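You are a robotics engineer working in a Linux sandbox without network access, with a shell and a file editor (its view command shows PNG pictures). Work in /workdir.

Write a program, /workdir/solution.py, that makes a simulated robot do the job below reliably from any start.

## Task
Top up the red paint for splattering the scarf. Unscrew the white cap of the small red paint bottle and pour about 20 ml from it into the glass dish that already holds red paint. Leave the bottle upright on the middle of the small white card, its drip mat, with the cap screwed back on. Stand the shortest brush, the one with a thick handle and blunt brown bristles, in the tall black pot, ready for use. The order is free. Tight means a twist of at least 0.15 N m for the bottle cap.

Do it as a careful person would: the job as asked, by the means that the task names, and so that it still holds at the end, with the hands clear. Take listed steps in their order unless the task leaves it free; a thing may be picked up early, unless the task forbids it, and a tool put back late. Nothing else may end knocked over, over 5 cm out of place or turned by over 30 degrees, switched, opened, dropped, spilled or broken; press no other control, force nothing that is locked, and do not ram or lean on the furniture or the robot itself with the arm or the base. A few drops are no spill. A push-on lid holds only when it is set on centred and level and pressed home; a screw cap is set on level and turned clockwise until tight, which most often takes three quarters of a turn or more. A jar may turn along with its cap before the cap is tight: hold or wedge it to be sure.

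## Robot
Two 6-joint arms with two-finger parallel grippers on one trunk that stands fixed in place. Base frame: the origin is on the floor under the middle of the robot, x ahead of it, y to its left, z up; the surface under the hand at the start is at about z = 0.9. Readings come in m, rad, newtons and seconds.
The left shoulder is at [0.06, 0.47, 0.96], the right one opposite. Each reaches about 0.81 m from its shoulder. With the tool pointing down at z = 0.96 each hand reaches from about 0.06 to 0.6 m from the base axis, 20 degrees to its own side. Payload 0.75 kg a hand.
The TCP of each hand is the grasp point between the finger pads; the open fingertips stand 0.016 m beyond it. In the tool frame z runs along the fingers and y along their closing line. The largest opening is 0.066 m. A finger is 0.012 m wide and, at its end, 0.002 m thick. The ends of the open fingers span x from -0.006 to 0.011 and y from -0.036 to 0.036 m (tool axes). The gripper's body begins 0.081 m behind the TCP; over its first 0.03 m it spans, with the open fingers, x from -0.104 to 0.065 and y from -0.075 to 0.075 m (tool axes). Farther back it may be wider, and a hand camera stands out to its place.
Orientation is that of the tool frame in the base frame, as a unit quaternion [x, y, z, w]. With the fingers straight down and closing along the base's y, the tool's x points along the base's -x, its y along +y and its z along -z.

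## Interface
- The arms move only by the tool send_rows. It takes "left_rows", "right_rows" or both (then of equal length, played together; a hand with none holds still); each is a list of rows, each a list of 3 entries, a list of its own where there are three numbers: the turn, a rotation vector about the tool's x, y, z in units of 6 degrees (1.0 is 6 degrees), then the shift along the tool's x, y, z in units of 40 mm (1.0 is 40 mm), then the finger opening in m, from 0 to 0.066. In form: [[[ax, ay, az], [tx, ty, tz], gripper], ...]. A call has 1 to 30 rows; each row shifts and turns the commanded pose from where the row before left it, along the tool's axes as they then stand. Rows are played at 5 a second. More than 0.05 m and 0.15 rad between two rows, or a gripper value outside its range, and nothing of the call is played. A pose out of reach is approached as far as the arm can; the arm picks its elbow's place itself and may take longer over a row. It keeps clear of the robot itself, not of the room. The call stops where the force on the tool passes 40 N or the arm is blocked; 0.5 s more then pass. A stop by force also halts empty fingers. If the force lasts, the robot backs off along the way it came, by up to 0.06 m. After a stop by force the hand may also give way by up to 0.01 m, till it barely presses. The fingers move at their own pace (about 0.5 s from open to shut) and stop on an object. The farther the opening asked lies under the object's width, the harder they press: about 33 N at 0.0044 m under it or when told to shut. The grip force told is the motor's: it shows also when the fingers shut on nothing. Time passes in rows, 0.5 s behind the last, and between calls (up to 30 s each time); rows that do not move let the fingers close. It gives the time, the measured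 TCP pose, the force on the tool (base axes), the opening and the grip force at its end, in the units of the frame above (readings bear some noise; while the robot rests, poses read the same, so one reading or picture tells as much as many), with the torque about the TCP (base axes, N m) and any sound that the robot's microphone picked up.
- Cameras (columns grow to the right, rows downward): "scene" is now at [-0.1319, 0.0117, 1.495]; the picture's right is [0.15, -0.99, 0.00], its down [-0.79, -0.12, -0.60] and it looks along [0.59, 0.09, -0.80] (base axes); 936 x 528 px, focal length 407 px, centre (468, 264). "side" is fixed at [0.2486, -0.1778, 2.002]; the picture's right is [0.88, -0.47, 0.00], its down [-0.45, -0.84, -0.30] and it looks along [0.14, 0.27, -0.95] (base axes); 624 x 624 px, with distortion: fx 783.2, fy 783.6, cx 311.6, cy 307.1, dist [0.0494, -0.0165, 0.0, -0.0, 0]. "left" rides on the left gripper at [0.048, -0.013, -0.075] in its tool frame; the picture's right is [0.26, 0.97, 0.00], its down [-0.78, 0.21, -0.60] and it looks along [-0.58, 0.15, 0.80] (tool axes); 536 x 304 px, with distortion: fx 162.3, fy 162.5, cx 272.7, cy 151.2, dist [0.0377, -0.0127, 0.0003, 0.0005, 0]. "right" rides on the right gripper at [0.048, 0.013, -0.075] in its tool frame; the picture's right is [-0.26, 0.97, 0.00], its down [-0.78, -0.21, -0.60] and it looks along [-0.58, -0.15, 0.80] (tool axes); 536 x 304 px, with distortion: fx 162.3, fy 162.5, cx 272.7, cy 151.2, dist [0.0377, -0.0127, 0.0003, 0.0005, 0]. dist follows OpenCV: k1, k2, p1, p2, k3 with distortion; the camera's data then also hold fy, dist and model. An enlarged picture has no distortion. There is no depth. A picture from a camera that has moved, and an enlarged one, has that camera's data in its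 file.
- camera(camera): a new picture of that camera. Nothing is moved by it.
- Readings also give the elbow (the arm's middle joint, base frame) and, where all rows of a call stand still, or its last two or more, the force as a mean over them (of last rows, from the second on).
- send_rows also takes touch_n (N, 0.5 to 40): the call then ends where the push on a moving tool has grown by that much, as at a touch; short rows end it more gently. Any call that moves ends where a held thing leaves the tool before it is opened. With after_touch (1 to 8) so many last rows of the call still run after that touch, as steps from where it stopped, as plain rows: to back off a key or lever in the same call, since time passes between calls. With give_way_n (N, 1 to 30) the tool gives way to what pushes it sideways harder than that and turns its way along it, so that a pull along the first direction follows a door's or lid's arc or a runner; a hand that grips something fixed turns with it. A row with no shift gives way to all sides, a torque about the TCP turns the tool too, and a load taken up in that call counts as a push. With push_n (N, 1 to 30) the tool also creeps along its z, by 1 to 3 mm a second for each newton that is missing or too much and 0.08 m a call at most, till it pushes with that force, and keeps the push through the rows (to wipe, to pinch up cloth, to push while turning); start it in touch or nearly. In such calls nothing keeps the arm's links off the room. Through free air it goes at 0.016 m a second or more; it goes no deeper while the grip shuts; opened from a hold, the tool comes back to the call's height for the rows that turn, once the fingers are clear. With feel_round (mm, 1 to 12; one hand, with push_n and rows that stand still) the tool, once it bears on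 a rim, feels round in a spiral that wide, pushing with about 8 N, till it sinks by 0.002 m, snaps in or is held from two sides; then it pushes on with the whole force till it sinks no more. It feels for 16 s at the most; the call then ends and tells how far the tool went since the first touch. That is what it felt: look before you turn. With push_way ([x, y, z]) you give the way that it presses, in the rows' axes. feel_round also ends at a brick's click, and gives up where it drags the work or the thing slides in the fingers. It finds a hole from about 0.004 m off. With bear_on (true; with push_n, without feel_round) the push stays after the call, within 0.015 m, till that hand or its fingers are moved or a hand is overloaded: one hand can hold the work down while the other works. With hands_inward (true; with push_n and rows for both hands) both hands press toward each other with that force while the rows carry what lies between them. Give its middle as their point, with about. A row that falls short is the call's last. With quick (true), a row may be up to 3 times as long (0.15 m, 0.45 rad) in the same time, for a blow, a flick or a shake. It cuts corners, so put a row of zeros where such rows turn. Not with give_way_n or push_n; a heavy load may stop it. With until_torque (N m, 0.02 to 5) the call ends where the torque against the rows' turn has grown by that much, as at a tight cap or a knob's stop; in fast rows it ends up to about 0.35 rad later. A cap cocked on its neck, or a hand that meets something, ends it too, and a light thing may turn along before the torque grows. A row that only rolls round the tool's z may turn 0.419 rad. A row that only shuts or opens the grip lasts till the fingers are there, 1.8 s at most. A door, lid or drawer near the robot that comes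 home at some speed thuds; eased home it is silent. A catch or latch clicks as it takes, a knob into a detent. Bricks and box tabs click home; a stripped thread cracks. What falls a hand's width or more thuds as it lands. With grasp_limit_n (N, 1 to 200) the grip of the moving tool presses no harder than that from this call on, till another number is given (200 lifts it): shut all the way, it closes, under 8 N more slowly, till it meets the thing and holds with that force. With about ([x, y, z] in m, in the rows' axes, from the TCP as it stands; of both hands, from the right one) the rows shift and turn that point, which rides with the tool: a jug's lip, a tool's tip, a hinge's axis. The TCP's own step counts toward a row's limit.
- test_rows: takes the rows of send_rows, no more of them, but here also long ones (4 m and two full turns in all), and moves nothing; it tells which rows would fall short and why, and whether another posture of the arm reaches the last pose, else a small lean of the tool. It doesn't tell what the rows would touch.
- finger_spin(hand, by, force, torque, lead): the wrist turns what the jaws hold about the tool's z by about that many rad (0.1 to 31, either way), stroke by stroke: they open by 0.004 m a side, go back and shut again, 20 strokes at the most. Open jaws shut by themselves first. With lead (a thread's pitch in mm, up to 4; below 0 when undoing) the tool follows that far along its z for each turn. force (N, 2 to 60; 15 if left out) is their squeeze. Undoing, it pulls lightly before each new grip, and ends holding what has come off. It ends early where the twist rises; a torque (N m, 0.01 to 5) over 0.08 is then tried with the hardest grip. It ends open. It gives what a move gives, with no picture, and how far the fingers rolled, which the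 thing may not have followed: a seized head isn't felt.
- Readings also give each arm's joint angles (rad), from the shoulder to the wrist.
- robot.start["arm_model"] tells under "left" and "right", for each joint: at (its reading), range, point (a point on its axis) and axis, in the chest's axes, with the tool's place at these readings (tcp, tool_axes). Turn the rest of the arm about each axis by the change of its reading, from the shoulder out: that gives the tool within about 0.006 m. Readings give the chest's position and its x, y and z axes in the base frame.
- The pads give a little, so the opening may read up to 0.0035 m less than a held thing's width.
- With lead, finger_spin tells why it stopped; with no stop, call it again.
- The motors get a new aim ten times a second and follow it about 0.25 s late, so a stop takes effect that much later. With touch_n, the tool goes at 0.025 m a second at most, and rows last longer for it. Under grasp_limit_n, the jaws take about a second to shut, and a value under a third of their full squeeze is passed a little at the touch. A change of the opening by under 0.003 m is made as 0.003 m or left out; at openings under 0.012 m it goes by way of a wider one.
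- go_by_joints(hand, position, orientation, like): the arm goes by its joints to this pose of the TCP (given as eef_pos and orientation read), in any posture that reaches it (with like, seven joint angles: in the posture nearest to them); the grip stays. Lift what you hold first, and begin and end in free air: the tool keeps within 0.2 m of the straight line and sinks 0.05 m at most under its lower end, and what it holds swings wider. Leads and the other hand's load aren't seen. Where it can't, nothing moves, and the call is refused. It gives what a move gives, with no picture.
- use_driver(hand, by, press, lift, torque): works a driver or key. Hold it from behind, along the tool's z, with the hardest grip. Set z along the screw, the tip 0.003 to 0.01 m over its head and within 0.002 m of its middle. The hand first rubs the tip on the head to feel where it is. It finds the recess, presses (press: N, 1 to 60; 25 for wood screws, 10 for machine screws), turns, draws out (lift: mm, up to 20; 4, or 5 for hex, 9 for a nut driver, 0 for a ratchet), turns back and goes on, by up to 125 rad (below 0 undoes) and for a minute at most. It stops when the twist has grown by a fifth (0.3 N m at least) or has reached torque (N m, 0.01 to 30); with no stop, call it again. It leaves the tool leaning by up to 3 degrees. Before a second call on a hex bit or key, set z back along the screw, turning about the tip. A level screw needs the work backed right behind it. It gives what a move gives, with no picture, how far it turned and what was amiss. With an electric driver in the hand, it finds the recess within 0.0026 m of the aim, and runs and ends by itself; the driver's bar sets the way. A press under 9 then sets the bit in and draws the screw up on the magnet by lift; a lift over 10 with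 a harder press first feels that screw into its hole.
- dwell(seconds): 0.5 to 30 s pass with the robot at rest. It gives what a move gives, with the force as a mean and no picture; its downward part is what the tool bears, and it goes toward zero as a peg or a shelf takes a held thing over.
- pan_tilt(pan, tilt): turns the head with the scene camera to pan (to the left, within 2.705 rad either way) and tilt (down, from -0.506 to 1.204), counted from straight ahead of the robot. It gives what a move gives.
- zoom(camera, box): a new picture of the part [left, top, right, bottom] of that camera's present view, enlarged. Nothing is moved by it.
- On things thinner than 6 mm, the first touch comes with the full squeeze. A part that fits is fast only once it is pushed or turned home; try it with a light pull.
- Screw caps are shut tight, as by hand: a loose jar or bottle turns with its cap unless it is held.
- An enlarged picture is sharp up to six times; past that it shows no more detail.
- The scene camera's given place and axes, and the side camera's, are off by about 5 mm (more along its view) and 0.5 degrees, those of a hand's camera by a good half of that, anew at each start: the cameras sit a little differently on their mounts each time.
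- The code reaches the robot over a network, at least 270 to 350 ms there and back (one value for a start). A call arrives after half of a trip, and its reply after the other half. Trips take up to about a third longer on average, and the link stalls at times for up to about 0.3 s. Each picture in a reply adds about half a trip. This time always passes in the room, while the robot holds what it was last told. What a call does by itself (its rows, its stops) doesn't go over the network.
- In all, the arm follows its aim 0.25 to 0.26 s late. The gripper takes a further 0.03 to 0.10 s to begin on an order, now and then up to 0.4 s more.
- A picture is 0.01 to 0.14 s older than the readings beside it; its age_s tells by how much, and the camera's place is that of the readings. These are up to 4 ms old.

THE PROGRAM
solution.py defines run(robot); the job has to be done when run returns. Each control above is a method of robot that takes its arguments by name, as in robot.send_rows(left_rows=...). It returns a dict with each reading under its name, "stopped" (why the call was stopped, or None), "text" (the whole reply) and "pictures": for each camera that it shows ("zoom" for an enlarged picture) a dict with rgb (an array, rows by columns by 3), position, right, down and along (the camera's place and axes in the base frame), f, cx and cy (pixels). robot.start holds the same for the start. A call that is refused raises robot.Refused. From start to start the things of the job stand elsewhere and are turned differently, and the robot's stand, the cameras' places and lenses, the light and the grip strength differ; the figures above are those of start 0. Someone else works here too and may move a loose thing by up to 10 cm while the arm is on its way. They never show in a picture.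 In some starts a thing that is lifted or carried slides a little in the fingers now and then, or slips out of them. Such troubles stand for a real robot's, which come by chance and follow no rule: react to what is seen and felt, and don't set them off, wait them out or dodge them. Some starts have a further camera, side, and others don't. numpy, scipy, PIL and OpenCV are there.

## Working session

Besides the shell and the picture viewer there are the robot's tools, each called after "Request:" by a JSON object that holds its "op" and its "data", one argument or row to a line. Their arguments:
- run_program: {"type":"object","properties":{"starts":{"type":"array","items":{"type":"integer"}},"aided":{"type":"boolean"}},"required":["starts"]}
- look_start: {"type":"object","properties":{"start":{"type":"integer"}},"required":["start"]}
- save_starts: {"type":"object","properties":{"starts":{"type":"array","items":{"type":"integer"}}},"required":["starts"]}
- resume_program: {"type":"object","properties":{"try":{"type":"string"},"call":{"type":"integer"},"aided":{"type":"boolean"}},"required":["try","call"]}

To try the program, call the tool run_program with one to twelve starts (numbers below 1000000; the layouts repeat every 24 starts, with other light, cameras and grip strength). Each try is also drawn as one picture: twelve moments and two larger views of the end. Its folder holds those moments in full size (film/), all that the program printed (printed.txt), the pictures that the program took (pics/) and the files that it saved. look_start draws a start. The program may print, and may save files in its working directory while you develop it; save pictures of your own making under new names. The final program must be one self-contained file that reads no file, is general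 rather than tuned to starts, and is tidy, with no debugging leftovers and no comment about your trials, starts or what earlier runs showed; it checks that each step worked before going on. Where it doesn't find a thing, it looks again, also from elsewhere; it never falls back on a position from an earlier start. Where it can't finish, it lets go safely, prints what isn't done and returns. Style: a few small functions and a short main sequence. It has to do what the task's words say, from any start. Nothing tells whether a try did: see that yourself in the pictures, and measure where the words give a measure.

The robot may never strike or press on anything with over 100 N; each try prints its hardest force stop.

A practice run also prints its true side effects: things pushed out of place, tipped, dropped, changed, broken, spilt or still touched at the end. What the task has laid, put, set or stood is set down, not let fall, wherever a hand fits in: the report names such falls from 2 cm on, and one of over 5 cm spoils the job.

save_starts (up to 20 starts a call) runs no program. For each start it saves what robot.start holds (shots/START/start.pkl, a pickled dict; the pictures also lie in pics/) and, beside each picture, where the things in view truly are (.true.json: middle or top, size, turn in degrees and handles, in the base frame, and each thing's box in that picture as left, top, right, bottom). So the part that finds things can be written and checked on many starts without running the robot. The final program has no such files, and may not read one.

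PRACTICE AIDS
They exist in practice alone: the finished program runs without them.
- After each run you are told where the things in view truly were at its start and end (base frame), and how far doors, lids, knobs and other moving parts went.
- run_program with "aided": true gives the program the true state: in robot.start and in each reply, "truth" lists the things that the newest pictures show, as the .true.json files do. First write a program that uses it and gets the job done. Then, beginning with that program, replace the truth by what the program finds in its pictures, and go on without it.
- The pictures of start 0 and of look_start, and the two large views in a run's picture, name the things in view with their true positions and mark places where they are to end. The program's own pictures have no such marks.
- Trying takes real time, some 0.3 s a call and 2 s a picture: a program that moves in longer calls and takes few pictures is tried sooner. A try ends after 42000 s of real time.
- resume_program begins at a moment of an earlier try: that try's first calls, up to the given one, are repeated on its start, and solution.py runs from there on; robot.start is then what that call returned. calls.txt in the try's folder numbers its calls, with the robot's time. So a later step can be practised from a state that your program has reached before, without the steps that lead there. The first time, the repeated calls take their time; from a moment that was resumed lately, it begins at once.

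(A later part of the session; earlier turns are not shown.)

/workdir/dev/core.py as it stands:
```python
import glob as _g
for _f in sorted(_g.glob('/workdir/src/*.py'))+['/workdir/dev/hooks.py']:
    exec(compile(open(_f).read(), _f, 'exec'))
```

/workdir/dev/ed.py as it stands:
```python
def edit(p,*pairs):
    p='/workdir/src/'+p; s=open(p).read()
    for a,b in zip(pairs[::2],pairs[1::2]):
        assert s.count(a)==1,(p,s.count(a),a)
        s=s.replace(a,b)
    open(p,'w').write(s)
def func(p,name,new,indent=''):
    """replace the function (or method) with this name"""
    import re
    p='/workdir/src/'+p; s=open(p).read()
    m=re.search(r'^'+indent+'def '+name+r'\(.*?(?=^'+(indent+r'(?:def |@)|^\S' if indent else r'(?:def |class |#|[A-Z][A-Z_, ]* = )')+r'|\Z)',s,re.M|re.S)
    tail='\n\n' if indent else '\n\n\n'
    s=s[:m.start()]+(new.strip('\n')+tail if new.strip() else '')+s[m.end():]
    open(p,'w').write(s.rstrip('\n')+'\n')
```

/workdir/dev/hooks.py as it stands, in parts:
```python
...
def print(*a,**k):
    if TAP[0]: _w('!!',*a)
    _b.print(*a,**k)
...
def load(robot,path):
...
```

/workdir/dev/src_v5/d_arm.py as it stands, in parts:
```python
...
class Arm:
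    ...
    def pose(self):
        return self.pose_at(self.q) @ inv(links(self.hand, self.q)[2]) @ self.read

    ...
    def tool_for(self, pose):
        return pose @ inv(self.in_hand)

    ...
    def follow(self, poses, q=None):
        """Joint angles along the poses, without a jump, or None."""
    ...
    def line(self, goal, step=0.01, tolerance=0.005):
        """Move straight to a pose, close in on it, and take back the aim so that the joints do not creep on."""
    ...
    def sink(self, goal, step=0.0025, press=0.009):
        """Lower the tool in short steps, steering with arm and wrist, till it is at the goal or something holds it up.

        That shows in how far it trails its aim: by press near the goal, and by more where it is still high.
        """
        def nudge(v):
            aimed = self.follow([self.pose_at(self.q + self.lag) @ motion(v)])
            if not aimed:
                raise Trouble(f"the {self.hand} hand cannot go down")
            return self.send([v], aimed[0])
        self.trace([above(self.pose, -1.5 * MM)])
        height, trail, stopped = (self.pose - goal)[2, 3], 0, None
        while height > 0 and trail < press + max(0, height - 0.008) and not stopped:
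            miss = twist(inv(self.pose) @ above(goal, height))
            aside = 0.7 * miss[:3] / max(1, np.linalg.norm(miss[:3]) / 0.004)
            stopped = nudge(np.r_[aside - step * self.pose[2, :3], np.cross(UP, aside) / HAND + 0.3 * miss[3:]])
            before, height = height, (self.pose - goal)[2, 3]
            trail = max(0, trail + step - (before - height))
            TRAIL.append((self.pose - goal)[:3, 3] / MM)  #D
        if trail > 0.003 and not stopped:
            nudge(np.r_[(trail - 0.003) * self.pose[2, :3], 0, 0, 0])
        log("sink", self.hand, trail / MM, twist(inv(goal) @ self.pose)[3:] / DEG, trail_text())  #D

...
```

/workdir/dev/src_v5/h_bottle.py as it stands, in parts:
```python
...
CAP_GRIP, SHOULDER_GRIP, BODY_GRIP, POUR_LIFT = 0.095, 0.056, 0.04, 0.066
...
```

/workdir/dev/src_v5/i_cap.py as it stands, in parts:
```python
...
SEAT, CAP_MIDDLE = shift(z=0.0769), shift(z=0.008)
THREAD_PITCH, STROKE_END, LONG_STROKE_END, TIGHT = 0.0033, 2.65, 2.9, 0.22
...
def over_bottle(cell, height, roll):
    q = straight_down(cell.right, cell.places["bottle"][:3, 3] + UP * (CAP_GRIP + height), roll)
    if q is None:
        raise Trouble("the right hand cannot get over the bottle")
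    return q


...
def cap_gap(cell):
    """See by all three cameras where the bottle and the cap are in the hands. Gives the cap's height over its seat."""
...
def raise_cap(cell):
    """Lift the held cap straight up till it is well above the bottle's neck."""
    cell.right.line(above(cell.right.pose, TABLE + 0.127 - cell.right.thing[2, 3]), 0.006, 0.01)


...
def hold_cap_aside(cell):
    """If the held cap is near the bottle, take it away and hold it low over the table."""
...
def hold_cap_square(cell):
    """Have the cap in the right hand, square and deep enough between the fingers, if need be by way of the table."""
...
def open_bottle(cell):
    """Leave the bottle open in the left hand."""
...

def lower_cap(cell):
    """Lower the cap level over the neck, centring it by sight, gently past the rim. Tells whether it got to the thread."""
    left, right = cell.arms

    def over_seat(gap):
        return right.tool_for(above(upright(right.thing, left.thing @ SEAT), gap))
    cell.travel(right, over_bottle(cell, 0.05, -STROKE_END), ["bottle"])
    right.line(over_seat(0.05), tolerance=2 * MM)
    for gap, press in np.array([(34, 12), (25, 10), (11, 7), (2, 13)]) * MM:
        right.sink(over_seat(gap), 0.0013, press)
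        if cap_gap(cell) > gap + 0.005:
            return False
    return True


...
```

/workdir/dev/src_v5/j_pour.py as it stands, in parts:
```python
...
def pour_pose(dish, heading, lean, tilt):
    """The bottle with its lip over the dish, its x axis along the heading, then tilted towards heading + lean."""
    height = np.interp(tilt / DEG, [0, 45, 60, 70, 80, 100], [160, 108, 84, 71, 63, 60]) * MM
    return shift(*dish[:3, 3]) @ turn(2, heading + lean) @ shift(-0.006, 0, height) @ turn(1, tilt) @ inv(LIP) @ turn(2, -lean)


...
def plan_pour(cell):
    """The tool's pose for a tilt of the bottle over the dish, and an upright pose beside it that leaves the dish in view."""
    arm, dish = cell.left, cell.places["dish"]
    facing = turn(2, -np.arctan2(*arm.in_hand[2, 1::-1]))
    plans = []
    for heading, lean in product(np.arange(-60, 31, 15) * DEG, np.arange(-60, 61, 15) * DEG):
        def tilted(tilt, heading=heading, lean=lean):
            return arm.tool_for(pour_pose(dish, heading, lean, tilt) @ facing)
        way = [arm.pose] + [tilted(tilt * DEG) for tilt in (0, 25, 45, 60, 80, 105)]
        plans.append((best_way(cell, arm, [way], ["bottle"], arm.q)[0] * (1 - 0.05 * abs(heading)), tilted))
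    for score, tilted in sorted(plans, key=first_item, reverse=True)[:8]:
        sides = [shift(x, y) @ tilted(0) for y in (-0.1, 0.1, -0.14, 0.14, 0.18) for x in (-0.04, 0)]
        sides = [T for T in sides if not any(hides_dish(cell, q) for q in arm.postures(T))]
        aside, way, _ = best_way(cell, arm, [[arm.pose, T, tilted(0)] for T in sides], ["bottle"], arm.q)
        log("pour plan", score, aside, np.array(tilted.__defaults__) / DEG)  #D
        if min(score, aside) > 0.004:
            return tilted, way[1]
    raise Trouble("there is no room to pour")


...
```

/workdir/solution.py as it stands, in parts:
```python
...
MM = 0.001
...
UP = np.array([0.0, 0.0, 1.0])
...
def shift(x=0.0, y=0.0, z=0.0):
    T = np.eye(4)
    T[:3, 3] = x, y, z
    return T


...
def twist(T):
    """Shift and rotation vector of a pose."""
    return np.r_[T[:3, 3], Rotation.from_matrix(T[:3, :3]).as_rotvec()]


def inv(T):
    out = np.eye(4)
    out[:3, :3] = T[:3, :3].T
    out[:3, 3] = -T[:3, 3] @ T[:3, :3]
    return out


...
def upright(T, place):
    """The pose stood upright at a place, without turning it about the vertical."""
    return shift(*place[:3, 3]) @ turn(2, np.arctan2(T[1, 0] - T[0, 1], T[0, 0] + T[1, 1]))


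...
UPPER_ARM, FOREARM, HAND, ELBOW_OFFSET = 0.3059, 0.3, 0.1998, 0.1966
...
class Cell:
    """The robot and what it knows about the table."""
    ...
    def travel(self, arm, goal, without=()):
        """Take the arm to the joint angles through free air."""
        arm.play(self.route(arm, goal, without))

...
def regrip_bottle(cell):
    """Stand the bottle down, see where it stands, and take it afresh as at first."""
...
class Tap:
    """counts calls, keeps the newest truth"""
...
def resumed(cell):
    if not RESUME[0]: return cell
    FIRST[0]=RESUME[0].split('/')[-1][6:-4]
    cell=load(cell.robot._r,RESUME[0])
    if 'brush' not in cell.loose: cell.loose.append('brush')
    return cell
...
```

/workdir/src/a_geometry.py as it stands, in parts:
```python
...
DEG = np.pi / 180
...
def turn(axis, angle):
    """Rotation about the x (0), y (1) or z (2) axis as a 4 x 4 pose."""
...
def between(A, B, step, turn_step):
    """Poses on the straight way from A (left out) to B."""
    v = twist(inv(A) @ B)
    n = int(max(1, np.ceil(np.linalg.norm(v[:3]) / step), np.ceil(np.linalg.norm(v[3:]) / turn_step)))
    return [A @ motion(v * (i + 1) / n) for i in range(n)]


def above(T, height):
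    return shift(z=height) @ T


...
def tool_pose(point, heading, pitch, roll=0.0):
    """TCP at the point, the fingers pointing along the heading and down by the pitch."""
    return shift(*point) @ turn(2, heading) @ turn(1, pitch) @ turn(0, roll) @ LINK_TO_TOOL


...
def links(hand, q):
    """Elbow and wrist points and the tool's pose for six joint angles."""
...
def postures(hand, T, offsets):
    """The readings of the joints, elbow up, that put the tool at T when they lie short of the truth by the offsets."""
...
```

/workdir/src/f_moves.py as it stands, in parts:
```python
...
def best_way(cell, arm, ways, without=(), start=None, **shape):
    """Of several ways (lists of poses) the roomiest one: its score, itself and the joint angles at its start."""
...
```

```bash
cd /workdir; grep -l feel_round dev/*.py dev/src_v*/*.py; for s in 24 25 27 29; do echo "#### $s"; sed -n '/close_bottle call/,/free_hands/p' runs/037_start$s/log.txt | grep -E "sink|pair|!!|==|held|tighten|look|grasp" | cut -c1-190; done; sed -n '/pour call/,/close_bottle/p' runs/037_start28/log.txt | cut -c1-200
```

```text
#### 24
== c0371_close_bottle call 371 t 729.5
[394] sink left 9.747 [-0.272  0.09   0.222] n=10 (-0.7 -0.1 20.0) (-0.6 -0.4 17.7) (-0.5 -0.5 15.0) (-0.6 -0.5 14.2) (0.1 0.0 11.9) (-0.0 0.1 10.2) (0.1 0.3 7.4)
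[403] held cap [ -0.4   0.3  -1.6   1.1 -48.2   0. ] 0.8953 [true [2.3 2.  7.3] 1]
[430] sink right 7.891 [-0.368 -0.251  0.004] n=18 (-0.0 -0.1 3.3) (-0.3 0.0 3.1) (0.3 0.5 2.5) (-0.0 0.3 2.0) (0.1 0.2 0.7) (-0.1 0.1 0.0) (0.4 -0.5 -1.4)
[435] pair [0.719 0.8667] [-0.1 -2.8 31.3] [-0.011 -0.005  1.   ] [-0.035 -0.003  0.999] 0.8988
[440] sink right 0 [0.369 0.786 0.093] n=4 (-0.9 -2.2 4.5) (-0.5 -0.4 2.9) (0.3 -0.5 2.1) (0.3 -0.2 -0.0)
[445] pair [0.7024 0.8456] [ 0.4 -0.4 24.6] [-0.015 -0.001  1.   ] [-0.012 -0.014  1.   ] 0.8986
[456] sink right 1.404 [-0.252  0.219  0.14 ] n=10 (0.1 0.4 5.8) (-0.4 0.5 4.5) (-0.4 0.4 3.0) (-0.5 0.5 2.1) (-0.2 0.3 1.4) (-0.2 0.2 0.2) (0.9 -0.2 -1.1)
[461] pair [0.6802 0.8816] [ 0.7 -0.4  8.6] [-0.012 -0.002  1.   ] [-0.006  0.     1.   ] 0.8983
[469] sink right 4.098 [ 0.218  0.173 -0.026] n=6 (-0.0 -0.7 2.3) (-0.9 -0.7 1.5) (-0.1 -0.3 0.2) (-0.0 -0.2 0.0) (0.1 -0.2 0.0) (0.4 0.0 -0.1)
[474] pair [0.6458 0.8278] [0.3 0.  2.1] [-0.009 -0.005  1.   ] [-0.021 -0.017  1.   ] 0.8984
[475] tighten 2.986 0.07022 False
[477] tighten 4.744 0.5696 True
[482] pair [0.6724 0.8346] [ 0.614  0.501 -0.221] [-0.011 -0.018  1.   ] [-0.01  -0.008  1.   ] 0.8985
== c0485_free_hands call 485 t 881.8
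#### 25
== c0373_close_bottle call 373 t 680.4
[395] sink left 10.64 [-0.427 -0.229 -0.096] n=11 (-0.2 -1.0 15.8) (-0.3 -0.6 14.1) (-0.3 -0.6 11.6) (-0.6 -0.7 9.1) (-0.2 -0.5 7.8) (-0.2 -0.3 6.2) (-0.2 -0.4 6.2)
[403] held cap [-0.   0.7 -1.3  1.6 -7.8 -0.1] 0.9579 [true [ 0.2 -3.2  6.4] 1]
[422] sink right 0 [-0.254 -0.301  0.006] n=8 (-0.4 -0.0 9.9) (1.4 -0.2 8.2) (0.8 0.3 7.4) (0.4 0.1 3.6) (0.2 -0.4 2.3) (0.3 -0.1 2.3) (0.5 -0.0 -1.0)
[427] pair [0.6557 0.8919] [-0.3  0.7 30.6] [0.001 0.003 1.   ] [-0.008  0.003  1.   ] 0.8997
[431] sink right 0 [-0.222 -0.334 -0.071] n=3 (-0.5 1.0 4.0) (-0.5 0.6 2.0) (-1.1 -0.6 -0.3)
[436] pair [0.62 0.9236] [-0.6 -1.  24.3] [-0.011  0.002  1.   ] [0.    0.006 1.   ] 0.8993
[451] sink right 7.473 [-0.127  0.077 -0.009] n=13 (-0.3 0.6 3.6) (-0.3 0.5 3.2) (-0.3 -0.4 2.1) (-0.3 -0.2 1.2) (-0.3 -0.3 1.0) (-0.0 -0.0 0.9) (0.2 0.3 0.7)
[456] pair [0.605 0.8973] [ 0.5 -0.4 12.3] [-0.001  0.002  1.   ] [-0.004  0.002  1.   ] 0.9007
[462] sink right 1.177 [0.071 0.347 0.015] n=5 (0.2 -0.7 6.3) (0.1 -0.1 2.5) (0.1 0.1 2.3) (0.1 -0.2 0.2) (-0.0 -0.2 -0.2)
[467] pair [0.6042 0.8794] [1.  0.4 1. ] [-0.01  -0.007  1.   ] [-0.021 -0.026  0.999] 0.9014
[468] tighten 2.99 0.0837 False
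[470] tighten 4.737 0.568 True
[475] pair [0.619 0.8372] [ 0.291  0.012 -0.601] [0.03  0.011 0.999] [0.047 0.005 0.999] 0.9007
== c0478_free_hands call 478 t 815.0
#### 27
== c0364_close_bottle call 364 t 689.4
[384] sink left 10.9 [ 0.384 -0.853 -0.014] n=10 (-0.6 0.5 10.7) (-0.3 1.1 8.2) (-0.6 0.6 6.2) (-0.6 -0.1 6.1) (-0.6 -0.5 6.1) (-0.6 -0.7 6.1) (-0.3 -0.9 6.4)
[395] held cap [ 1.5 -0.7 -0.7  1.7 -0.6  0. ] 0.9043 [true [ 2.3 -5.8  7.2] 2]
[421] sink right 14.29 [-0.03  -0.016 -0.149] n=15 (0.4 -1.3 14.7) (0.4 -1.1 14.9) (0.9 0.9 15.1) (0.0 1.3 14.6) (-0.9 -0.5 13.6) (-1.1 -0.5 10.4) (-0.3 0.8 9.0)
[426] pair [0.7195 0.9366] [-2.  -0.4 54.4] [-0.006  0.012  1.   ] [-0.003 -0.009  1.   ] 0.9014
[431] held cap [ 0.1 -0.9 -0.9 -0.3  1.9  0.1] 0.9651 [true [ 1.2 -3.6  6. ] 1]
[445] sink right 0 [-0.578 -0.573 -0.157] n=7 (-0.4 0.1 13.9) (-0.4 0.3 10.6) (0.4 0.7 7.3) (0.1 0.5 4.8) (0.2 0.4 3.3) (-0.1 -0.1 0.4) (0.4 0.4 -2.0)
[450] pair [0.6895 0.8741] [ 0.2 -0.5 31.2] [0.001 0.006 1.   ] [0.    0.022 1.   ] 0.9013
[453] sink right 0.8757 [-0.862 -0.494  0.004] n=2 (0.7 0.3 0.0) (0.1 -0.3 -0.4)
[458] pair [0.684 0.8671] [-0.2 -0.7 24.4] [-0.003  0.008  1.   ] [-0.003  0.021  1.   ] 0.901
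[468] sink right 0.9885 [-0.057  0.244 -0.052] n=9 (-0.8 -0.1 7.0) (-0.1 -0.2 6.8) (0.2 0.1 3.5) (0.1 -0.5 2.5) (0.2 0.4 2.2) (-0.0 -0.1 0.3) (0.1 -0.2 -0.7)
[473] pair [0.6019 0.8662] [ 0.7 -0.  10.7] [-0.009  0.003  1.   ] [-0.004 -0.004  1.   ] 0.9012
[487] sink right 14.09 [0.124 0.36  0.027] n=12 (-0.2 0.6 6.2) (-0.6 0.4 6.1) (-0.7 0.3 6.1) (-0.5 -1.1 5.9) (-0.6 -1.1 6.0) (-0.4 -1.1 6.1) (-0.2 -0.2 6.0)
[492] pair [0.6897 0.9028] [-0.3 -1.  15.8] [-0.002  0.001  1.   ] [-0.005 -0.006  1.   ] 0.9008
[497] held cap [ 0.3 -1.1 -0.4  0.8  5.2  0. ] 0.9885 [true [ 1.7 -4.3  6.2] 1]
[516] sink right 0 [-0.357 -0.187  0.089] n=12 (0.3 1.2 10.6) (-0.5 0.8 8.3) (-0.9 0.2 7.4) (-0.1 -0.6 5.8) (0.1 -0.3 5.6) (0.0 -0.3 2.3) (0.8 -0.3 -1.3)
[521] pair [0.6326 0.8601] [ 0.5 -1.5 30.8] [0.   0.01 1.  ] [0.004 0.006 1.   ] 0.9013
[526] sink right 0 [ 0.192 -0.359 -0.042] n=4 (0.3 -0.4 3.6) (0.2 0.4 2.6) (0.1 0.1 0.2) (-0.1 0.5 -3.0)
[531] pair [0.6419 0.8951] [-0.1  0.6 21.3] [-0.009  0.     1.   ] [0.004 0.011 1.   ] 0.9016
[534] sink right 0 [-0.603 -0.53   0.112] n=2 (0.1 -0.0 1.3) (0.3 0.6 -0.6)
[539] pair [0.5972 0.8542] [-0.1  0.7 10.5] [-0.005 -0.003  1.   ] [0.004 0.009 1.   ] 0.9018
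[544] sink right 1.974 [-0.328 -0.053 -0.166] n=4 (-1.1 -0.4 2.0) (-1.2 0.1 0.6) (-1.0 0.3 0.1) (-0.8 0.4 -0.1)
[549] pair [0.59 0.8723] [-0.2  0.3  2.8] [-0.002  0.002  1.   ] [-0.023 -0.012  1.   ] 0.9004
[550] tighten 2.99 0.04261 False
[552] tighten 4.976 0.2052 True
[556] look bottle [[[-2.2 -0.4] 0.6173]]
[562] grasp bottle right 0.0287 32.9
[564] tighten 5.151 0.3066 True
[569] pair [0.5891 0.8545] [ 0.047  0.588 -0.272] [0.022 0.006 1.   ] [0.007 0.001 1.   ] 0.9012
== c0572_free_hands call 572 t 938.7
#### 29
== c0331_close_bottle call 331 t 644.7
[348] sink left 9.564 [-0.004 -0.653 -0.166] n=9 (-0.3 0.6 12.2) (-0.5 -1.4 10.2) (-0.2 -1.4 8.8) (-0.1 -0.4 6.6) (-0.2 -0.3 6.6) (-0.1 -0.2 6.7) (-0.1 -0.3 6.8)
[360] held cap [-0.2 -1.2 -0.2  0.9  4.2 -0.1] 0.9592 [true [ 1.  -0.8  4.8] 0]
[379] sink right 0.4674 [-0.163 -0.541  0.002] n=8 (-0.0 -0.6 10.0) (-1.0 -0.0 8.5) (0.4 0.8 3.8) (0.5 0.5 3.3) (0.5 0.5 3.4) (-0.4 -0.7 0.6) (-0.3 -0.6 -1.0)
[384] pair [0.7476 0.8784] [ 0.5 -2.7 32.9] [0.003 0.009 1.   ] [-0.     0.009  1.   ] 0.9034
[389] sink right 0.7698 [ 0.148  0.15  -0.068] n=4 (0.2 -0.8 3.6) (-0.6 0.2 1.4) (-0.5 0.2 0.5) (0.0 0.5 -0.5)
[394] pair [0.7596 0.875] [ 0.2 -0.2 23.7] [-0.01   0.005  1.   ] [ 0.009 -0.005  1.   ] 0.9039
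[408] sink right 4.33 [-0.018  0.456 -0.03 ] n=12 (-0.2 0.1 3.8) (-0.3 -0.1 3.6) (-0.3 0.1 3.3) (-0.6 -0.3 0.7) (-0.6 -0.3 1.2) (-0.2 0.6 1.1) (-0.3 0.0 -1.5)
[413] pair [0.6181 0.8553] [-0.1  0.1  9.2] [-0.01   0.008  1.   ] [-0.008  0.001  1.   ] 0.9039
[429] sink right 13.05 [-0.066  0.052  0.337] n=14 (-0.2 0.4 0.2) (-0.1 0.3 0.1) (-0.2 0.2 0.1) (-0.1 0.2 0.2) (-0.2 0.1 0.2) (-0.3 -0.0 0.0) (-0.3 -0.0 -0.1)
[434] pair [0.575 0.8828] [-0.2 -1.3  6.4] [-0.021  0.026  0.999] [-0.02 -0.01  1.  ] 0.9039
[435] tighten 2.992 0.04678 False
[436] tighten 5.299 0.0314 False
[440] look bottle [[[-1.1  2.1] 0.561]]
[445] grasp bottle right 0.0293 26.7
[446] tighten 8.29 0.07297 False
[448] tighten 10.17 0.4259 True
[453] pair [0.5906 0.7921] [0.23  0.271 0.018] [0.001 0.001 1.   ] [ 0.008 -0.021  1.   ] 0.9026
== c0456_free_hands call 456 t 823.0
== c0307_pour call 307 t 596.8
[309] line right [ 0.2 -0.4  2.4]
[313] line right [-3.2 -2.2 -1.6]
[316] line left [-1.1  0.3  1.5]
[318] search dish 0.8333 [0.575 0.152]
[318] pour plan 0.01406 0.03265 [ 0. 30.]
[320] line left [ 0.8  0.8 -3.4]
[321] level 0.8837 [[17.2 12.97] [27.2 9.602]]
[321] poured 0
[323] base 2.165 0.05492 0.9737 0.0293 [true [-7.4  3.6 -0.8] 2]
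[326] dish below 36 0.8491
[328] tilt 76 [-1.3 -2.2 -5.   7.7 -2.7  0.9] [[0.525 0.128 0.969] -83 76]
[330] level 0.8605 [[17.2 13.14] [23.6 4.647] [27.2 9.705]]
[330] poured 0.07709
[332] base 2.165 0.05492 0.9691 0.0293 [true [-7.1  3.5 -1.1] 1]
[335] dish below 34 0.857
[337] tilt 82 [-0.3 -2.7 -5.2 15.8  5.8 -3.9] [[0.525 0.128 0.972] -70 84]
[339] level 0.8605 [[17.2 13.09] [23.4 4.505] [27.2 9.719]]
[339] poured 0.08551
[341] base 1.165 0.02786 0.964 0.0293 [true [-7.4  3.2 -2. ] 2]
[344] dish below 39 0.8435
[346] tilt 88 [-0.2 -2.5 -7.1  9.7  1.1 -4.2] [[0.524 0.128 0.976] -61 90]
[348] level 0.907 [[20 12.76] [27.2 9.675]]
[348] poured 8.812
[350] base 1.665 -1.101 0.9637 0.0289 [true [-6.4  3.3 -2.5] 2]
[353] dish below 36 0.8116
[355] tilt 92.28 [ 1.2 -1.5 -5.1  9.2  4.7 -0.3] [[0.525 0.128 0.977] -54 94]
[357] level 0.907 [[22.7 14.08] [27.2 9.644]]
[357] poured 17.03
[359] base -0.3343 -1.156 0.9538 0.0289 [true [-7.5  3.7 -1.8] 5]
[362] dish below 37 0.8164
[364] tilt 93.26 [-0.3 -3.  -4.6  6.   6.3  0.4] [[0.526 0.126 0.977] -47 101]
[366] level 0.8837 [[25.8 15] [25.9 15] [26 15] [26.1 15] [26.2 15] [26.6 15] [26.7 15]]
[366] poured 26.9
== c0366_close_bottle call 366 t 736.0
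```

```bash
cd /workdir; sed -n '/close_bottle call 366/,+8p' runs/037_start28/log.txt | cut -c1-200; for s in 24 25 26 27 29; do grep -E "pour plan|tilt|base|poured" runs/037_start$s/log.txt | cut -c1-120; done
```

```text
== c0366_close_bottle call 366 t 736.0
[368] line left [-0.3  2.9  1.1]
[370] base 3.664 -2.19 0.5221 0.0285 [true [-10.    4.2  -4. ] 12]
[372] line left [ 0.9 -1.3  0.2]
[386] sink left 11.37 [ 0.498 -0.725  0.012] n=12 (-0.1 2.4 8.9) (-0.4 0.5 6.4) (-0.4 0.4 4.3) (-0.5 -0.0 3.9) (-0.3 -0.5 3.8) (-0.3 -1.0 3.7) (-0.4 -0.9 3.8)
[388] regrip [-10.1  -2.4] [-10.   -3.3] 0.8272 [[0.267 -0.059 0.947] -118 0]
[393] line left [-0.4  0.4 -2.1]
[394] regripped 0.0293
[397] held cap [ 1.2 -0.5 -0.5  1.5 -6.1 -0. ] 0.9231 [true [-0.3 -1.1  7.7] 0]
[322] pour plan 0.01357 0.03136 [30. 60.]
[326] poured 0
[328] base 1.037 -0.2122 0.9694 0.0294 [true [-5.4 -2.5  3. ] 2]
[333] tilt 76 [-0.  -0.9 -0.4 -0.1 -0.7 -2.5] [[0.496 0.199 0.966] -127 76]
[335] poured 0.06549
[337] base 1.537 -0.1968 0.9605 0.0294 [true [-6.1 -2.8  2.5] 1]
[342] tilt 82 [ 0.8 -2.6 -1.9  3.5  6.1 -2.5] [[0.496 0.199 0.97] -145 83]
[344] poured 0.06758
[346] base 1.537 -0.1968 0.9585 0.0294 [true [-6.1 -2.8  2.4] 1]
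[351] tilt 88 [ -0.8  -1.5  -1.8   1.7   4.8 -10.2] [[0.496 0.202 0.973] -175 89]
[353] poured 9.186
[355] base 1.037 -0.4979 0.9629 0.0293 [true [-6. -2.  3.] 1]
[360] tilt 92.13 [  1.2  -1.4  -1.1  -0.3   3.1 -12.7] [[0.496 0.2 0.976] 162 93]
[362] poured 17.33
[364] base 1.537 -0.4825 0.9549 0.0293 [true [-6.1 -2.9  1.6] 1]
[369] tilt 92.99 [-0.6  0.7 -0.9  3.6  4.3 -4.2] [[0.496 0.202 0.974] 160 94]
[371] poured 20.57
[376] base 1.037 -0.4979 0.9599 0.0293 [true [-7.3 -0.7 -0.2] 0]
[325] pour plan 0.01382 0.03265 [ 0. 15.]
[328] poured 0
[330] base -0.6678 -0.7817 0.9569 0.0293 [true [-6.2  1.7 -1.6] 2]
[335] tilt 76 [-2.9 -3.4 -9.  20.9  4.8 -4.2] [[0.317 0.004 0.974] -75 76]
[337] poured -0.03481
[339] base -0.168 -0.7675 0.9467 0.0293 [true [-6.2  1.8 -2. ] 1]
[344] tilt 82 [-0.3 -1.2 -5.2 16.8  4.4 -7.6] [[0.316 0.006 0.971] -74 82]
[346] poured -0.001959
[348] base -0.168 -0.7675 0.9527 0.0293 [true [-6.   0.9 -1.7] 1]
[353] tilt 88 [-1.2 -1.5 -6.7  4.7  6.2 -1.6] [[0.318 0.006 0.977] -75 88]
[355] poured 3.94
[357] base -0.168 -1.053 0.9551 0.0292 [true [-6.4  1.1 -2.3] 1]
[362] tilt 94 [ 1.4 -0.7 -4.9 14.5  6.2 -4.2] [[0.317 0.006 0.979] -74 94]
[364] poured 13.91
[366] base -0.168 -1.053 0.9509 0.0292 [true [-6.9  1.4 -1.9] 1]
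[371] tilt 96.24 [ 0.4 -1.5 -5.8  4.7 11.   1.4] [[0.319 0.006 0.981] -75 96]
[373] poured 19.17
[377] base -0.168 -1.053 0.9463 0.0292 [true [-6.5  1.5 -0. ] 1]
[348] pour plan 0.01389 0.03255 [ 0. 15.]
[351] poured 0
[353] base 0.5813 -0.2813 0.9678 0.0288 [true [-6.1  2.5 -2.4] 2]
[358] tilt 76 [-1.8 -0.2 -5.1  7.1 -1.5 -0.6] [[0.39 0.116 0.97] -88 76]
[360] poured 0.003402
[362] base 0.5813 -0.2813 0.9733 0.0288 [true [-6.   2.1 -2.8] 1]
[367] tilt 82 [-1.1 -1.  -4.   7.2  1.7  3.7] [[0.39 0.115 0.97] -82 83]
[369] poured 0.03536
[371] base 0.5813 -0.2813 0.9731 0.0288 [true [-6.7  2.4 -2.5] 1]
[376] tilt 88 [-0.9 -3.  -3.7 11.   2.8  2.5] [[0.392 0.113 0.974] -76 89]
[378] poured 5.128
[380] base 0.5813 -0.2813 0.9655 0.0288 [true [-6.7  2.2 -2.7] 1]
[385] tilt 93.75 [ 0.3 -2.  -4.2  5.9  5.7  1.6] [[0.392 0.114 0.979] -70 95]
[387] poured 15.16
[389] base 0.08146 -0.294 0.9607 0.0288 [true [-6.2  2.5 -2.5] 1]
[394] tilt 95.48 [ 0.2 -0.9 -3.9 11.3  5.2 -1.8] [[0.392 0.115 0.979] -68 96]
[396] poured 19
[400] base 0.08146 -0.294 0.9697 0.0288 [true [-6.8  2.1 -1.8] 0]
[315] pour plan 0.01352 0.03314 [30. 60.]
[319] poured 0
[321] base -1.054 -2.171 0.9647 0.0278 [true [-5.9  7.7 -3.5] 1]
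[326] tilt 76 [-0.2  0.2 -0.1  5.8  1.  -9.4] [[0.509 0.192 0.963] -56 77]
[328] poured 1.459e-05
[330] base -1.554 -2.185 0.9682 0.0278 [true [-5.6  7.4 -3.3] 1]
[335] tilt 82 [ 1.1 -0.4 -1.1  1.4  7.4 -8.1] [[0.508 0.19 0.965] -38 83]
[337] poured 0.01792
[339] base -1.054 -2.171 0.9759 0.0278 [true [-5.8  7.6 -3.2] 1]
[344] tilt 88 [ 1.  -0.8  0.4  7.   0.2 -5.8] [[0.509 0.191 0.969] -7 89]
[346] poured 8.746
[348] base -1.054 -2.457 0.9712 0.0277 [true [-5.7  7.8 -3.4] 1]
[353] tilt 92.3 [  0.5  -3.9  -2.5   5.   12.7 -11.5] [[0.508 0.192 0.976] 20 94]
[355] poured 17.67
[357] base -1.054 -3.028 0.9723 0.0275 [true [-5.7  8.1 -3.8] 1]
[362] tilt 93.03 [ 0.4 -1.8 -2.9  0.9  0.8 -3.9] [[0.507 0.192 0.975] 18 94]
[364] poured 20.03
[369] base -0.05431 -3.001 0.8509 0.0275 [true [-7.1  4.1 -6. ] 0]
[283] pour plan 0.01397 0.0326 [ 0. 15.]
[286] poured 0
[288] base -0.923 -0.2615 0.9658 0.0286 [true [-5.5  2.   0. ] 1]
[293] tilt 76 [-1.3 -2.5 -5.3 11.9 -0.8 -6.2] [[0.402 0.089 0.971] -72 76]
[295] poured -0.06273
[297] base -0.923 -0.2615 0.954 0.0286 [true [-5.6  2.1  0.2] 0]
[302] tilt 82 [-1.  -0.5 -3.1 10.4  7.1 -0.2] [[0.403 0.091 0.97] -74 82]
[304] poured -0.03663
[306] base -0.923 -0.2615 0.9552 0.0286 [true [-5.7  1.3 -0.4] 0]
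[311] tilt 88 [-0.9 -2.  -3.4 12.8  6.8 -1.8] [[0.404 0.09 0.975] -75 88]
[313] poured 4.282
[315] base -1.423 -0.2744 0.9562 0.0286 [true [-5.5  1.8  0.4] 1]
[320] tilt 94 [ 0.  -1.7 -4.2 13.6  3.4 -0.2] [[0.404 0.091 0.98] -77 94]
[322] poured 14.1
[324] base -0.923 -0.2615 0.954 0.0286 [true [-5.8  1.6 -0.1] 0]
[329] tilt 96.16 [ 0.4 -1.3 -3.   7.4  8.9  5.9] [[0.405 0.091 0.98] -78 96]
[331] poured 18.69
[335] base -0.923 -0.2615 0.9433 0.0286 [true [-7.5  2.  -0.6] 1]
```

```bash
cd /workdir/dev; cat pm.py; python pm.py 037_start28 348:372 left,zoom 400
```

```text
import sys,glob,cv2; from mont import mont
d=sys.argv[1]; fs=sorted(glob.glob(f'/workdir/runs/{d}/pics/*.png'))
if len(sys.argv)>2:
    a,b=[int(x) for x in sys.argv[2].split(':')]; fs=[f for f in fs if a<=int(f.split('/')[-1].split('_')[0])<=b]
if len(sys.argv)>3 and sys.argv[3]!='all': fs=[f for f in fs if any(k in f for k in sys.argv[3].split(','))]
w=int(sys.argv[4]) if len(sys.argv)>4 else 536
ims=[cv2.imread(f) for f in fs]; ims=[cv2.resize(i,(w,int(w*i.shape[0]/i.shape[1])),interpolation=cv2.INTER_AREA) for i in ims]
cv2.imwrite('/workdir/dev/m.png',mont(ims,max(1,1650//w),1,[f.split('/')[-1][:-4] for f in fs])); print(len(fs))
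6
```

View /workdir/dev/m.png

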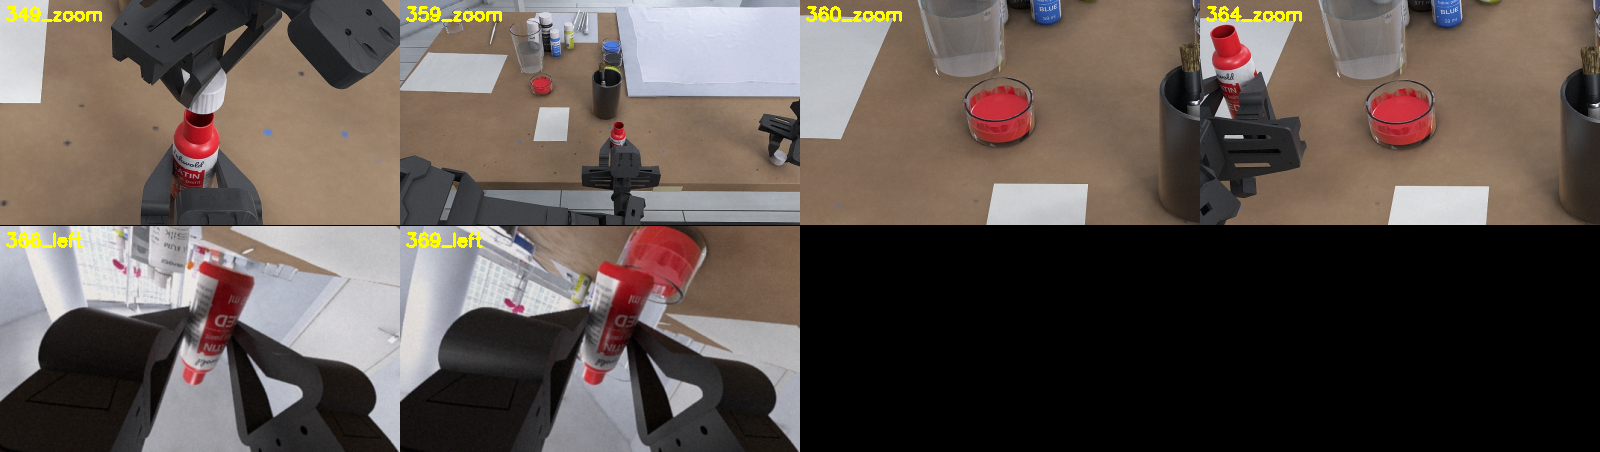

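```bash
cd /workdir/dev; cat > t35.py <<'E'
from core import *
import glob,sys
fs=sorted(glob.glob('/workdir/runs/037_*/c*_pour.pkl')+glob.glob('/workdir/runs/032_*/c*_pour.pkl'))
seen=set()
for f in fs:
    r=f.split('/')[-2]
    if r in seen: continue
    seen.add(r)
    cell=load(None,f); arm=cell.left; dish=cell.places['dish']
    if arm.stand is None: continue
    arm.q=arm.follow(between(arm.pose,above(arm.stand,POUR_LIFT),.01,.1))[-1]; arm.read=links('left',arm.q)[2]
    cell.right.q=min(cell.right.postures(tool_pose([0.3,-0.35,0.95],0,np.pi/2)),key=lambda q:abs(q[3])); 
    facing = turn(2, -np.arctan2(*arm.in_hand[2, 1::-1]))
    row=[]
    for lean in (-80,-70,-60,-45,0,45,60,70,80):
        best=(0,0)
        for heading in np.arange(-75,46,15):
            way=[arm.pose]+[arm.tool_for(pour_pose(dish,heading*DEG,lean*DEG,t*DEG)@facing) for t in (0,25,45,60,80,105)]
            best=max(best,(best_way(cell,arm,[way],['bottle'],arm.q)[0],heading))
        row.append(f'{best[0]*1000:5.1f}@{best[1]:4d}')
    print(r,dish[:2,3],' '.join(row),flush=True)
E
python t35.py
```

```text
032_start12 [0.51 0.07]   0.0@  45  13.7@ -30   0.0@  45   0.0@  45   0.0@  45   6.1@  30  13.7@  15  14.0@  15   5.5@   0
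032_start13 [0.37 0.26]   0.0@  45  14.2@  30  14.0@  30  13.6@  30  13.7@   0   9.2@  30   0.0@  45   0.0@  45   0.0@  45
032_start14 [0.45 0.02]   0.0@  45  13.5@ -30   0.0@  45   0.0@  45   0.0@  45  14.0@  15  13.6@   0  13.7@   0   6.6@ -15
032_start15 [0.38 0.07]   5.2@ -75  14.3@ -45   9.1@   0   0.0@  45   0.0@  45  13.4@  15  13.9@  15  14.2@ -60   0.0@  45
032_start20 [0.47 0.09]   0.0@  45  14.3@ -30   0.0@  45   0.0@  45   0.0@  45  13.4@  30  14.0@  15  14.3@  15   5.8@ -45
032_start22 [0.54 0.1 ]   0.0@  45  14.2@   0  13.9@ -15  13.2@ -15   0.0@  45  13.5@  15   0.0@  45   0.0@  45   0.0@  45
032_start23 [0.45 0.14]   0.0@  45  13.9@ -75   0.0@  45   0.0@  45   0.0@  45  13.8@  30  13.8@  15  14.1@   0   0.0@  45
037_start24 [0.49 0.26]   0.0@  45  13.8@ -45  13.9@ -75   8.9@  15   0.0@  45  14.2@  45  13.9@  30  13.9@  30   7.0@  30
037_start25 [0.37 0.02]   5.4@ -30  14.1@ -30  13.7@ -15  13.4@ -30   9.3@  15  13.3@   0   0.0@  45   0.0@  45   0.0@  45
037_start26 [0.44 0.12]   5.3@  30  14.1@  15  13.9@  15  13.5@   0  13.6@ -15  13.4@  15   0.0@  45   0.0@  45   0.0@  45
037_start27 [0.51 0.24]   5.3@  15  14.1@ -30  14.5@ -75   7.1@  15   0.0@  45  13.8@  45  13.9@  30  14.2@ -30   0.0@  45
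037_start28 [0.57 0.15]   0.0@  45  14.3@   0  14.0@   0  13.7@ -15   0.0@  45  13.6@   0   0.0@  45   0.0@  45   0.0@  45
037_start29 [0.46 0.1 ]   0.0@  45  14.2@  15  13.9@  15  13.5@ -15  13.6@ -15  13.4@  30   0.0@  45   0.0@  45   0.0@  45
```

```bash
cd /workdir/dev; python - <<'E'
from ed import *
edit('d_arm.py','''            miss = twist(inv(self.pose) @ above(goal, height))
            aside = 0.7 * miss[:3] / max(1, np.linalg.norm(miss[:3]) / 0.004)
            stopped = nudge(np.r_[aside - step * self.pose[2, :3], np.cross(UP, aside) / HAND + 0.3 * miss[3:]])''',
'''            miss = (inv(self.pose) @ above(goal, height))[:3, 3]
            aside = 0.7 * miss / max(1, np.linalg.norm(miss) / 0.004)
            stopped = nudge(np.r_[aside - step * self.pose[2, :3], np.cross(UP, aside) / HAND])''',
'steering with arm and wrist,','steering with the wrist,')
func('i_cap.py','lower_cap','''
def lower_cap(cell):
    """Level the cap over the neck and lower it, centring it by sight, gently past the rim. Tells whether it got to the thread."""
    left, right = cell.arms
    cell.travel(right, over_bottle(cell, 0.05, -STROKE_END), ["bottle"])
    for gap in (0.042, 0.034):
        right.line(right.tool_for(above(upright(right.thing, left.thing @ SEAT), gap)), 0.005, 1.5 * MM)
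        cap_gap(cell)
    for gap, press in np.array([(25, 12), (11, 8), (2, 13)]) * MM:
        right.sink(shift(*(above(left.thing @ SEAT, gap) - right.thing)[:3, 3]) @ right.pose, 0.0013, press)
        if cap_gap(cell) > gap + 0.005:
            return False
    return True
''')
edit('j_pour.py','''np.arange(-60, 31, 15) * DEG, np.arange(-60, 61, 15) * DEG):''','''np.arange(-60, 31, 15) * DEG, np.array([-70, -55, -30, 0, 30, 55, 70]) * DEG):''',
'''[0] * (1 - 0.05 * abs(heading)), tilted))''','''[0] * (1 - 0.1 * abs(heading) - 0.6 * np.cos(lean)), tilted))''',
'''    """The tool's pose for a tilt of the bottle over the dish, and an upright pose beside it that leaves the dish in view."""''',
'''    """The tool's pose for a tilt of the bottle over the dish, and an upright pose beside it that leaves the dish in view.

    Rolling the wrist is preferred, as the bottle can swivel between the pads only across such a tilt.
    """''','[:8]:','[:16]:','if min(score, aside) > 0.004:','if min(score, aside) > 0.003:')
E
cat > exp_cap.py <<'E'

def run(robot):
    cell=resumed(Cell(Tap(robot)))
    open_bottle(cell); hold_cap_aside(cell); regrip_bottle(cell)
    for i in range(6):
        hold_cap_square(cell); raise_cap(cell)
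        ok=lower_cap(cell); print('try',i,ok)
        raise_cap(cell)
        if i%2: hold_cap_aside(cell)
E
cd ..; python dev/build.py 037_start28 366; cat dev/exp_cap.py >> solution.py
```

```text
(no output)
```

Request:
{"op": "resume_program", "data": {
  "try": "037_start28",
  "call": 366,
  "aided": true
}}

```text
start 28: the program ran to its end; ended at 1240 s after 401 calls; force stops 0; side effects: red bottle is still touched; red bottle/cap is still touched; picture: runs/038_start28/film.png
truly, at the start (base frame, m): paint bottle middle [0.501, 0.1, 0.948], turned -90.0 degrees; red paint dish middle [0.571, 0.157, 0.918], turned -167.0 degrees; blank gift card middle [0.425, 0.11, 0.9], turned 0.0 degrees; stencil brush middle [0.327, -0.108, 0.907], turned 80.0 degrees; brush pot middle [0.478, -0.041, 0.962], turned -53.0 degrees; bottle cap middle [0.502, 0.1, 0.988], turned -90.0 degrees
truly, at the end (base frame, m): paint bottle middle [0.265, -0.06, 0.951], turned -120.0 degrees; red paint dish middle [0.571, 0.157, 0.918], turned -167.0 degrees; blank gift card middle [0.425, 0.11, 0.9], turned 0.0 degrees; stencil brush middle [0.488, -0.033, 0.979], turned 18.0 degrees; brush pot middle [0.478, -0.041, 0.962], turned -53.0 degrees; bottle cap middle [0.341, -0.458, 0.922], turned 126.0 degrees; yellow paint dish middle [0.631, -0.062, 0.918], turned 70.0 degrees; black paint dish middle [0.712, -0.075, 0.918], turned 30.0 degrees
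try 0 True
try 1 True
try 2 False
try 3 False
try 4 False
try 5 False
```

```bash
cd /workdir; grep -E "sink|pair|!!|==|held|tighten" runs/038_start28/log.txt | cut -c1-190
```

```text
[385] sink left 10.45 [ 0.5   -0.886 -0.309] n=11 (-0.2 -0.2 10.3) (-0.3 0.2 9.5) (-0.3 0.2 6.4) (-0.2 0.2 3.9) (-0.2 -0.2 3.9) (-0.3 -0.3 3.8) (-0.2 -0.4 3.8)
[396] held cap [ 1.1 -0.7 -0.5  1.6 -1.5  0. ] 0.9011 [true [-0.3 -1.3  7.6] 0]
[410] pair [0.724 0.8561] [ 0.  -3.6 43. ] [-0.011  0.014  1.   ] [-0.01  -0.006  1.   ] 0.9017
[421] pair [0.7202 0.8571] [ 0.1 -0.1 33.2] [-0.015  0.015  1.   ] [0.003 0.    1.   ] 0.9017
[429] sink right 0.5326 [-0.114 -0.025  0.063] n=7 (-0.5 -0.2 5.5) (-0.3 -0.3 3.8) (-0.2 0.2 3.6) (-0.4 0.2 2.4) (-0.4 -0.1 0.5) (-0.1 0.3 0.0) (0.4 0.0 -2.1)
[434] pair [0.6124 0.8645] [ 1.1  0.2 21.9] [-0.022 -0.002  1.   ] [-0.001  0.008  1.   ] 0.9015
[443] sink right 1.781 [ 0.614 -0.553  0.016] n=8 (0.7 0.4 6.3) (0.4 -0.4 3.9) (0.1 -0.3 3.7) (0.1 -0.8 1.3) (-0.0 -0.8 1.1) (-0.3 -0.1 0.4) (-0.3 0.3 -0.8)
[448] pair [0.6161 0.8366] [-0.3  0.4  9.5] [-0.007  0.006  1.   ] [ 0.011 -0.001  1.   ] 0.9018
[454] sink right 0.4368 [-0.118  0.446 -0.087] n=5 (0.2 -0.2 4.1) (-0.5 -0.3 1.8) (-0.6 -0.3 1.7) (-0.4 0.2 1.5) (0.3 0.8 -1.6)
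[459] pair [0.601 0.8235] [0.1 0.4 1.8] [ 0.022 -0.011  1.   ] [-0.016 -0.019  1.   ] 0.9005
!! try 0 True
[464] held cap [  0.5  -1.3  -1.6   0.2 -13.7  -0. ] 0.9247 [true [-1.3 -2.9  8.1] 1]
[475] pair [0.6544 0.8741] [-0.1 -3.1 41.4] [0.014 0.005 1.   ] [-0.01  -0.003  1.   ] 0.9032
[482] pair [0.7189 0.8526] [ 0.1  0.1 35.1] [0.017 0.014 1.   ] [ 0.007 -0.005  1.   ] 0.9028
[488] sink right 0 [-0.252 -0.418  0.035] n=5 (0.1 -0.1 7.1) (0.2 0.1 6.9) (0.1 0.5 5.5) (0.2 -0.1 2.9) (-0.3 -0.5 -1.0)
[493] pair [0.6364 0.8425] [-0.2 -1.4 23.6] [0.001 0.012 1.   ] [0.004 0.006 1.   ] 0.9025
[502] sink right 0.01411 [ 0.504  0.262 -0.031] n=8 (0.6 -0.1 7.7) (0.5 1.2 6.4) (0.5 1.3 4.5) (0.2 0.3 4.2) (-0.4 -1.0 1.9) (-0.4 -0.8 1.4) (0.0 -0.3 -2.1)
[507] pair [0.6329 0.8477] [0.  0.9 8.8] [0.021 0.009 1.   ] [ 0.007 -0.003  1.   ] 0.9015
[512] sink right 2.559 [-0.175  0.193 -0.166] n=4 (-1.0 0.1 1.7) (-0.9 0.3 1.2) (-0.9 1.0 0.0) (-1.1 1.2 -0.7)
[517] pair [0.6377 0.8014] [-0.2  0.5  3.2] [0.008 0.002 1.   ] [ 0.007 -0.006  1.   ] 0.8981
!! try 1 True
[528] held cap [ 3.2 -0.7 -7.1  0.4 -7.  -0.1] 0.764 [true [ 0.5 -2.   6.8] 2]
[544] pair [0.7558 0.8358] [-1.9 -4.1 35.8] [0.028 0.017 0.999] [-0.022 -0.001  1.   ] 0.9039
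[552] pair [0.6944 0.8766] [-0.3 -0.5 36.7] [0.025 0.008 1.   ] [ 0.006 -0.008  1.   ] 0.9039
[560] sink right 0.05267 [-0.127 -0.025  0.004] n=7 (-0.7 -0.9 8.8) (-0.6 0.1 8.9) (-0.2 1.0 8.1) (0.4 0.2 4.2) (0.6 -0.1 0.9) (0.3 0.2 0.8) (-0.3 -0.4 -1.6)
[565] pair [0.6 0.8591] [ 0.3 -0.8 23.1] [0.006 0.012 1.   ] [-0.    -0.003  1.   ] 0.9038
[578] sink right 8.515 [ 0.522  0.623 -0.233] n=11 (0.2 0.6 4.4) (0.3 0.1 3.8) (-0.5 -0.5 3.5) (-0.6 -0.4 3.1) (-0.4 -0.4 2.5) (-0.4 -0.4 2.2) (-0.2 0.2 1.8)
[583] pair [0.6411 0.8808] [-0.3 -0.2 17.4] [0.032 0.001 1.   ] [-0.006 -0.018  1.   ] 0.9002
!! try 2 False
[588] held cap [  1.6  -0.8  -5.5  -0.5 -10.8  -0. ] 0.7579 [true [-1.  -3.3  7.7] 2]
[603] pair [0.7189 0.8811] [ 0.4 -1.4 34.9] [0.031 0.016 0.999] [-0.009 -0.006  1.   ] 0.9029
[611] pair [0.6802 0.8471] [ 0.5  0.7 36.7] [0.031 0.013 0.999] [0.001 0.003 1.   ] 0.9029
[620] sink right 0 [-0.311 -0.66   0.049] n=8 (0.2 -0.4 6.1) (0.3 -0.3 4.9) (0.5 -0.3 4.5) (-1.2 1.1 4.2) (-0.0 0.9 2.3) (-0.2 0.2 0.6) (-0.6 -0.9 -3.1)
[625] pair [0.6311 0.8435] [ 0.4 -1.  21.9] [0.019 0.007 1.   ] [-0.001  0.017  1.   ] 0.9028
[637] sink right 8.601 [0.683 0.063 0.008] n=10 (0.2 0.3 4.0) (0.2 0.5 3.7) (0.3 0.6 3.2) (0.2 0.6 2.9) (0.1 0.5 2.9) (0.2 0.3 2.3) (-0.1 -0.2 2.3)
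[642] pair [0.657 0.8394] [-1.3 -2.  18. ] [ 0.002 -0.     1.   ] [0.008 0.015 1.   ] 0.9003
!! try 3 False
[653] held cap [  4.1  -0.5  -6.9   0.9 -24.4  -0.1] 0.6977 [true [-0.3 -2.6  7.4] 2]
[666] pair [0.7129 0.85] [-3.7 -3.1 34.3] [0.022 0.019 1.   ] [-0.007 -0.012  1.   ] 0.903
[673] pair [0.6728 0.8609] [ 0.6  1.1 35.2] [0.022 0.021 1.   ] [-0.001 -0.007  1.   ] 0.9033
[682] sink right 2.22 [-0.024 -0.356  0.025] n=8 (0.1 -0.4 6.3) (0.1 0.1 5.5) (-0.1 -0.5 1.4) (-0.0 -0.2 1.4) (-0.1 -0.0 0.6) (-0.0 0.3 0.2) (0.1 0.6 -1.5)
[687] pair [0.684 0.8366] [-0.1  0.5 22.8] [0.014 0.007 1.   ] [-0.001  0.001  1.   ] 0.9031
[700] sink right 8.237 [-0.218  0.661 -0.57 ] n=11 (-0.3 0.2 3.8) (-0.6 0.3 3.8) (-0.4 0.5 3.0) (-0.4 0.3 2.8) (-0.2 0.3 2.1) (-0.2 0.3 1.6) (-0.2 -0.1 1.5)
[705] pair [0.6154 0.8618] [ 0.1 -0.4 17.5] [ 0.025 -0.007  1.   ] [-0.015 -0.006  1.   ] 0.9004
!! try 4 False
[710] held cap [-0.2 -1.8 -2.3  1.1 -9.6 -0.1] 0.9222 [true [-1.6 -3.6  8.1] 2]
[721] pair [0.6727 0.8357] [ 1.  -2.1 39.9] [0.022 0.003 1.   ] [-0.001 -0.005  1.   ] 0.9023
[730] pair [0.6852 0.8808] [-1.   1.5 34.2] [0.028 0.016 0.999] [-0.001 -0.005  1.   ] 0.9027
[736] sink right 0.3209 [-0.566 -0.032  0.415] n=5 (-0.9 1.1 6.5) (-1.3 0.4 4.6) (0.2 0.0 3.2) (-0.0 -0.1 0.9) (0.5 0.2 -0.1)
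[741] pair [0.6573 0.8933] [ 0.7  0.7 24.3] [ 0.01  -0.007  1.   ] [-0.008  0.009  1.   ] 0.9029
[754] sink right 8.589 [ 0.146  0.29  -0.33 ] n=11 (0.2 0.6 4.0) (-0.2 0.1 3.5) (-0.3 0.0 3.1) (-0.4 0.2 2.2) (-0.6 0.0 2.2) (-0.7 -0.1 2.2) (-0.7 0.0 2.1)
[759] pair [0.6618 0.8696] [-0.9 -1.8 17.8] [0.018 0.006 1.   ] [-0.015  0.004  1.   ] 0.8994
!! try 5 False
```

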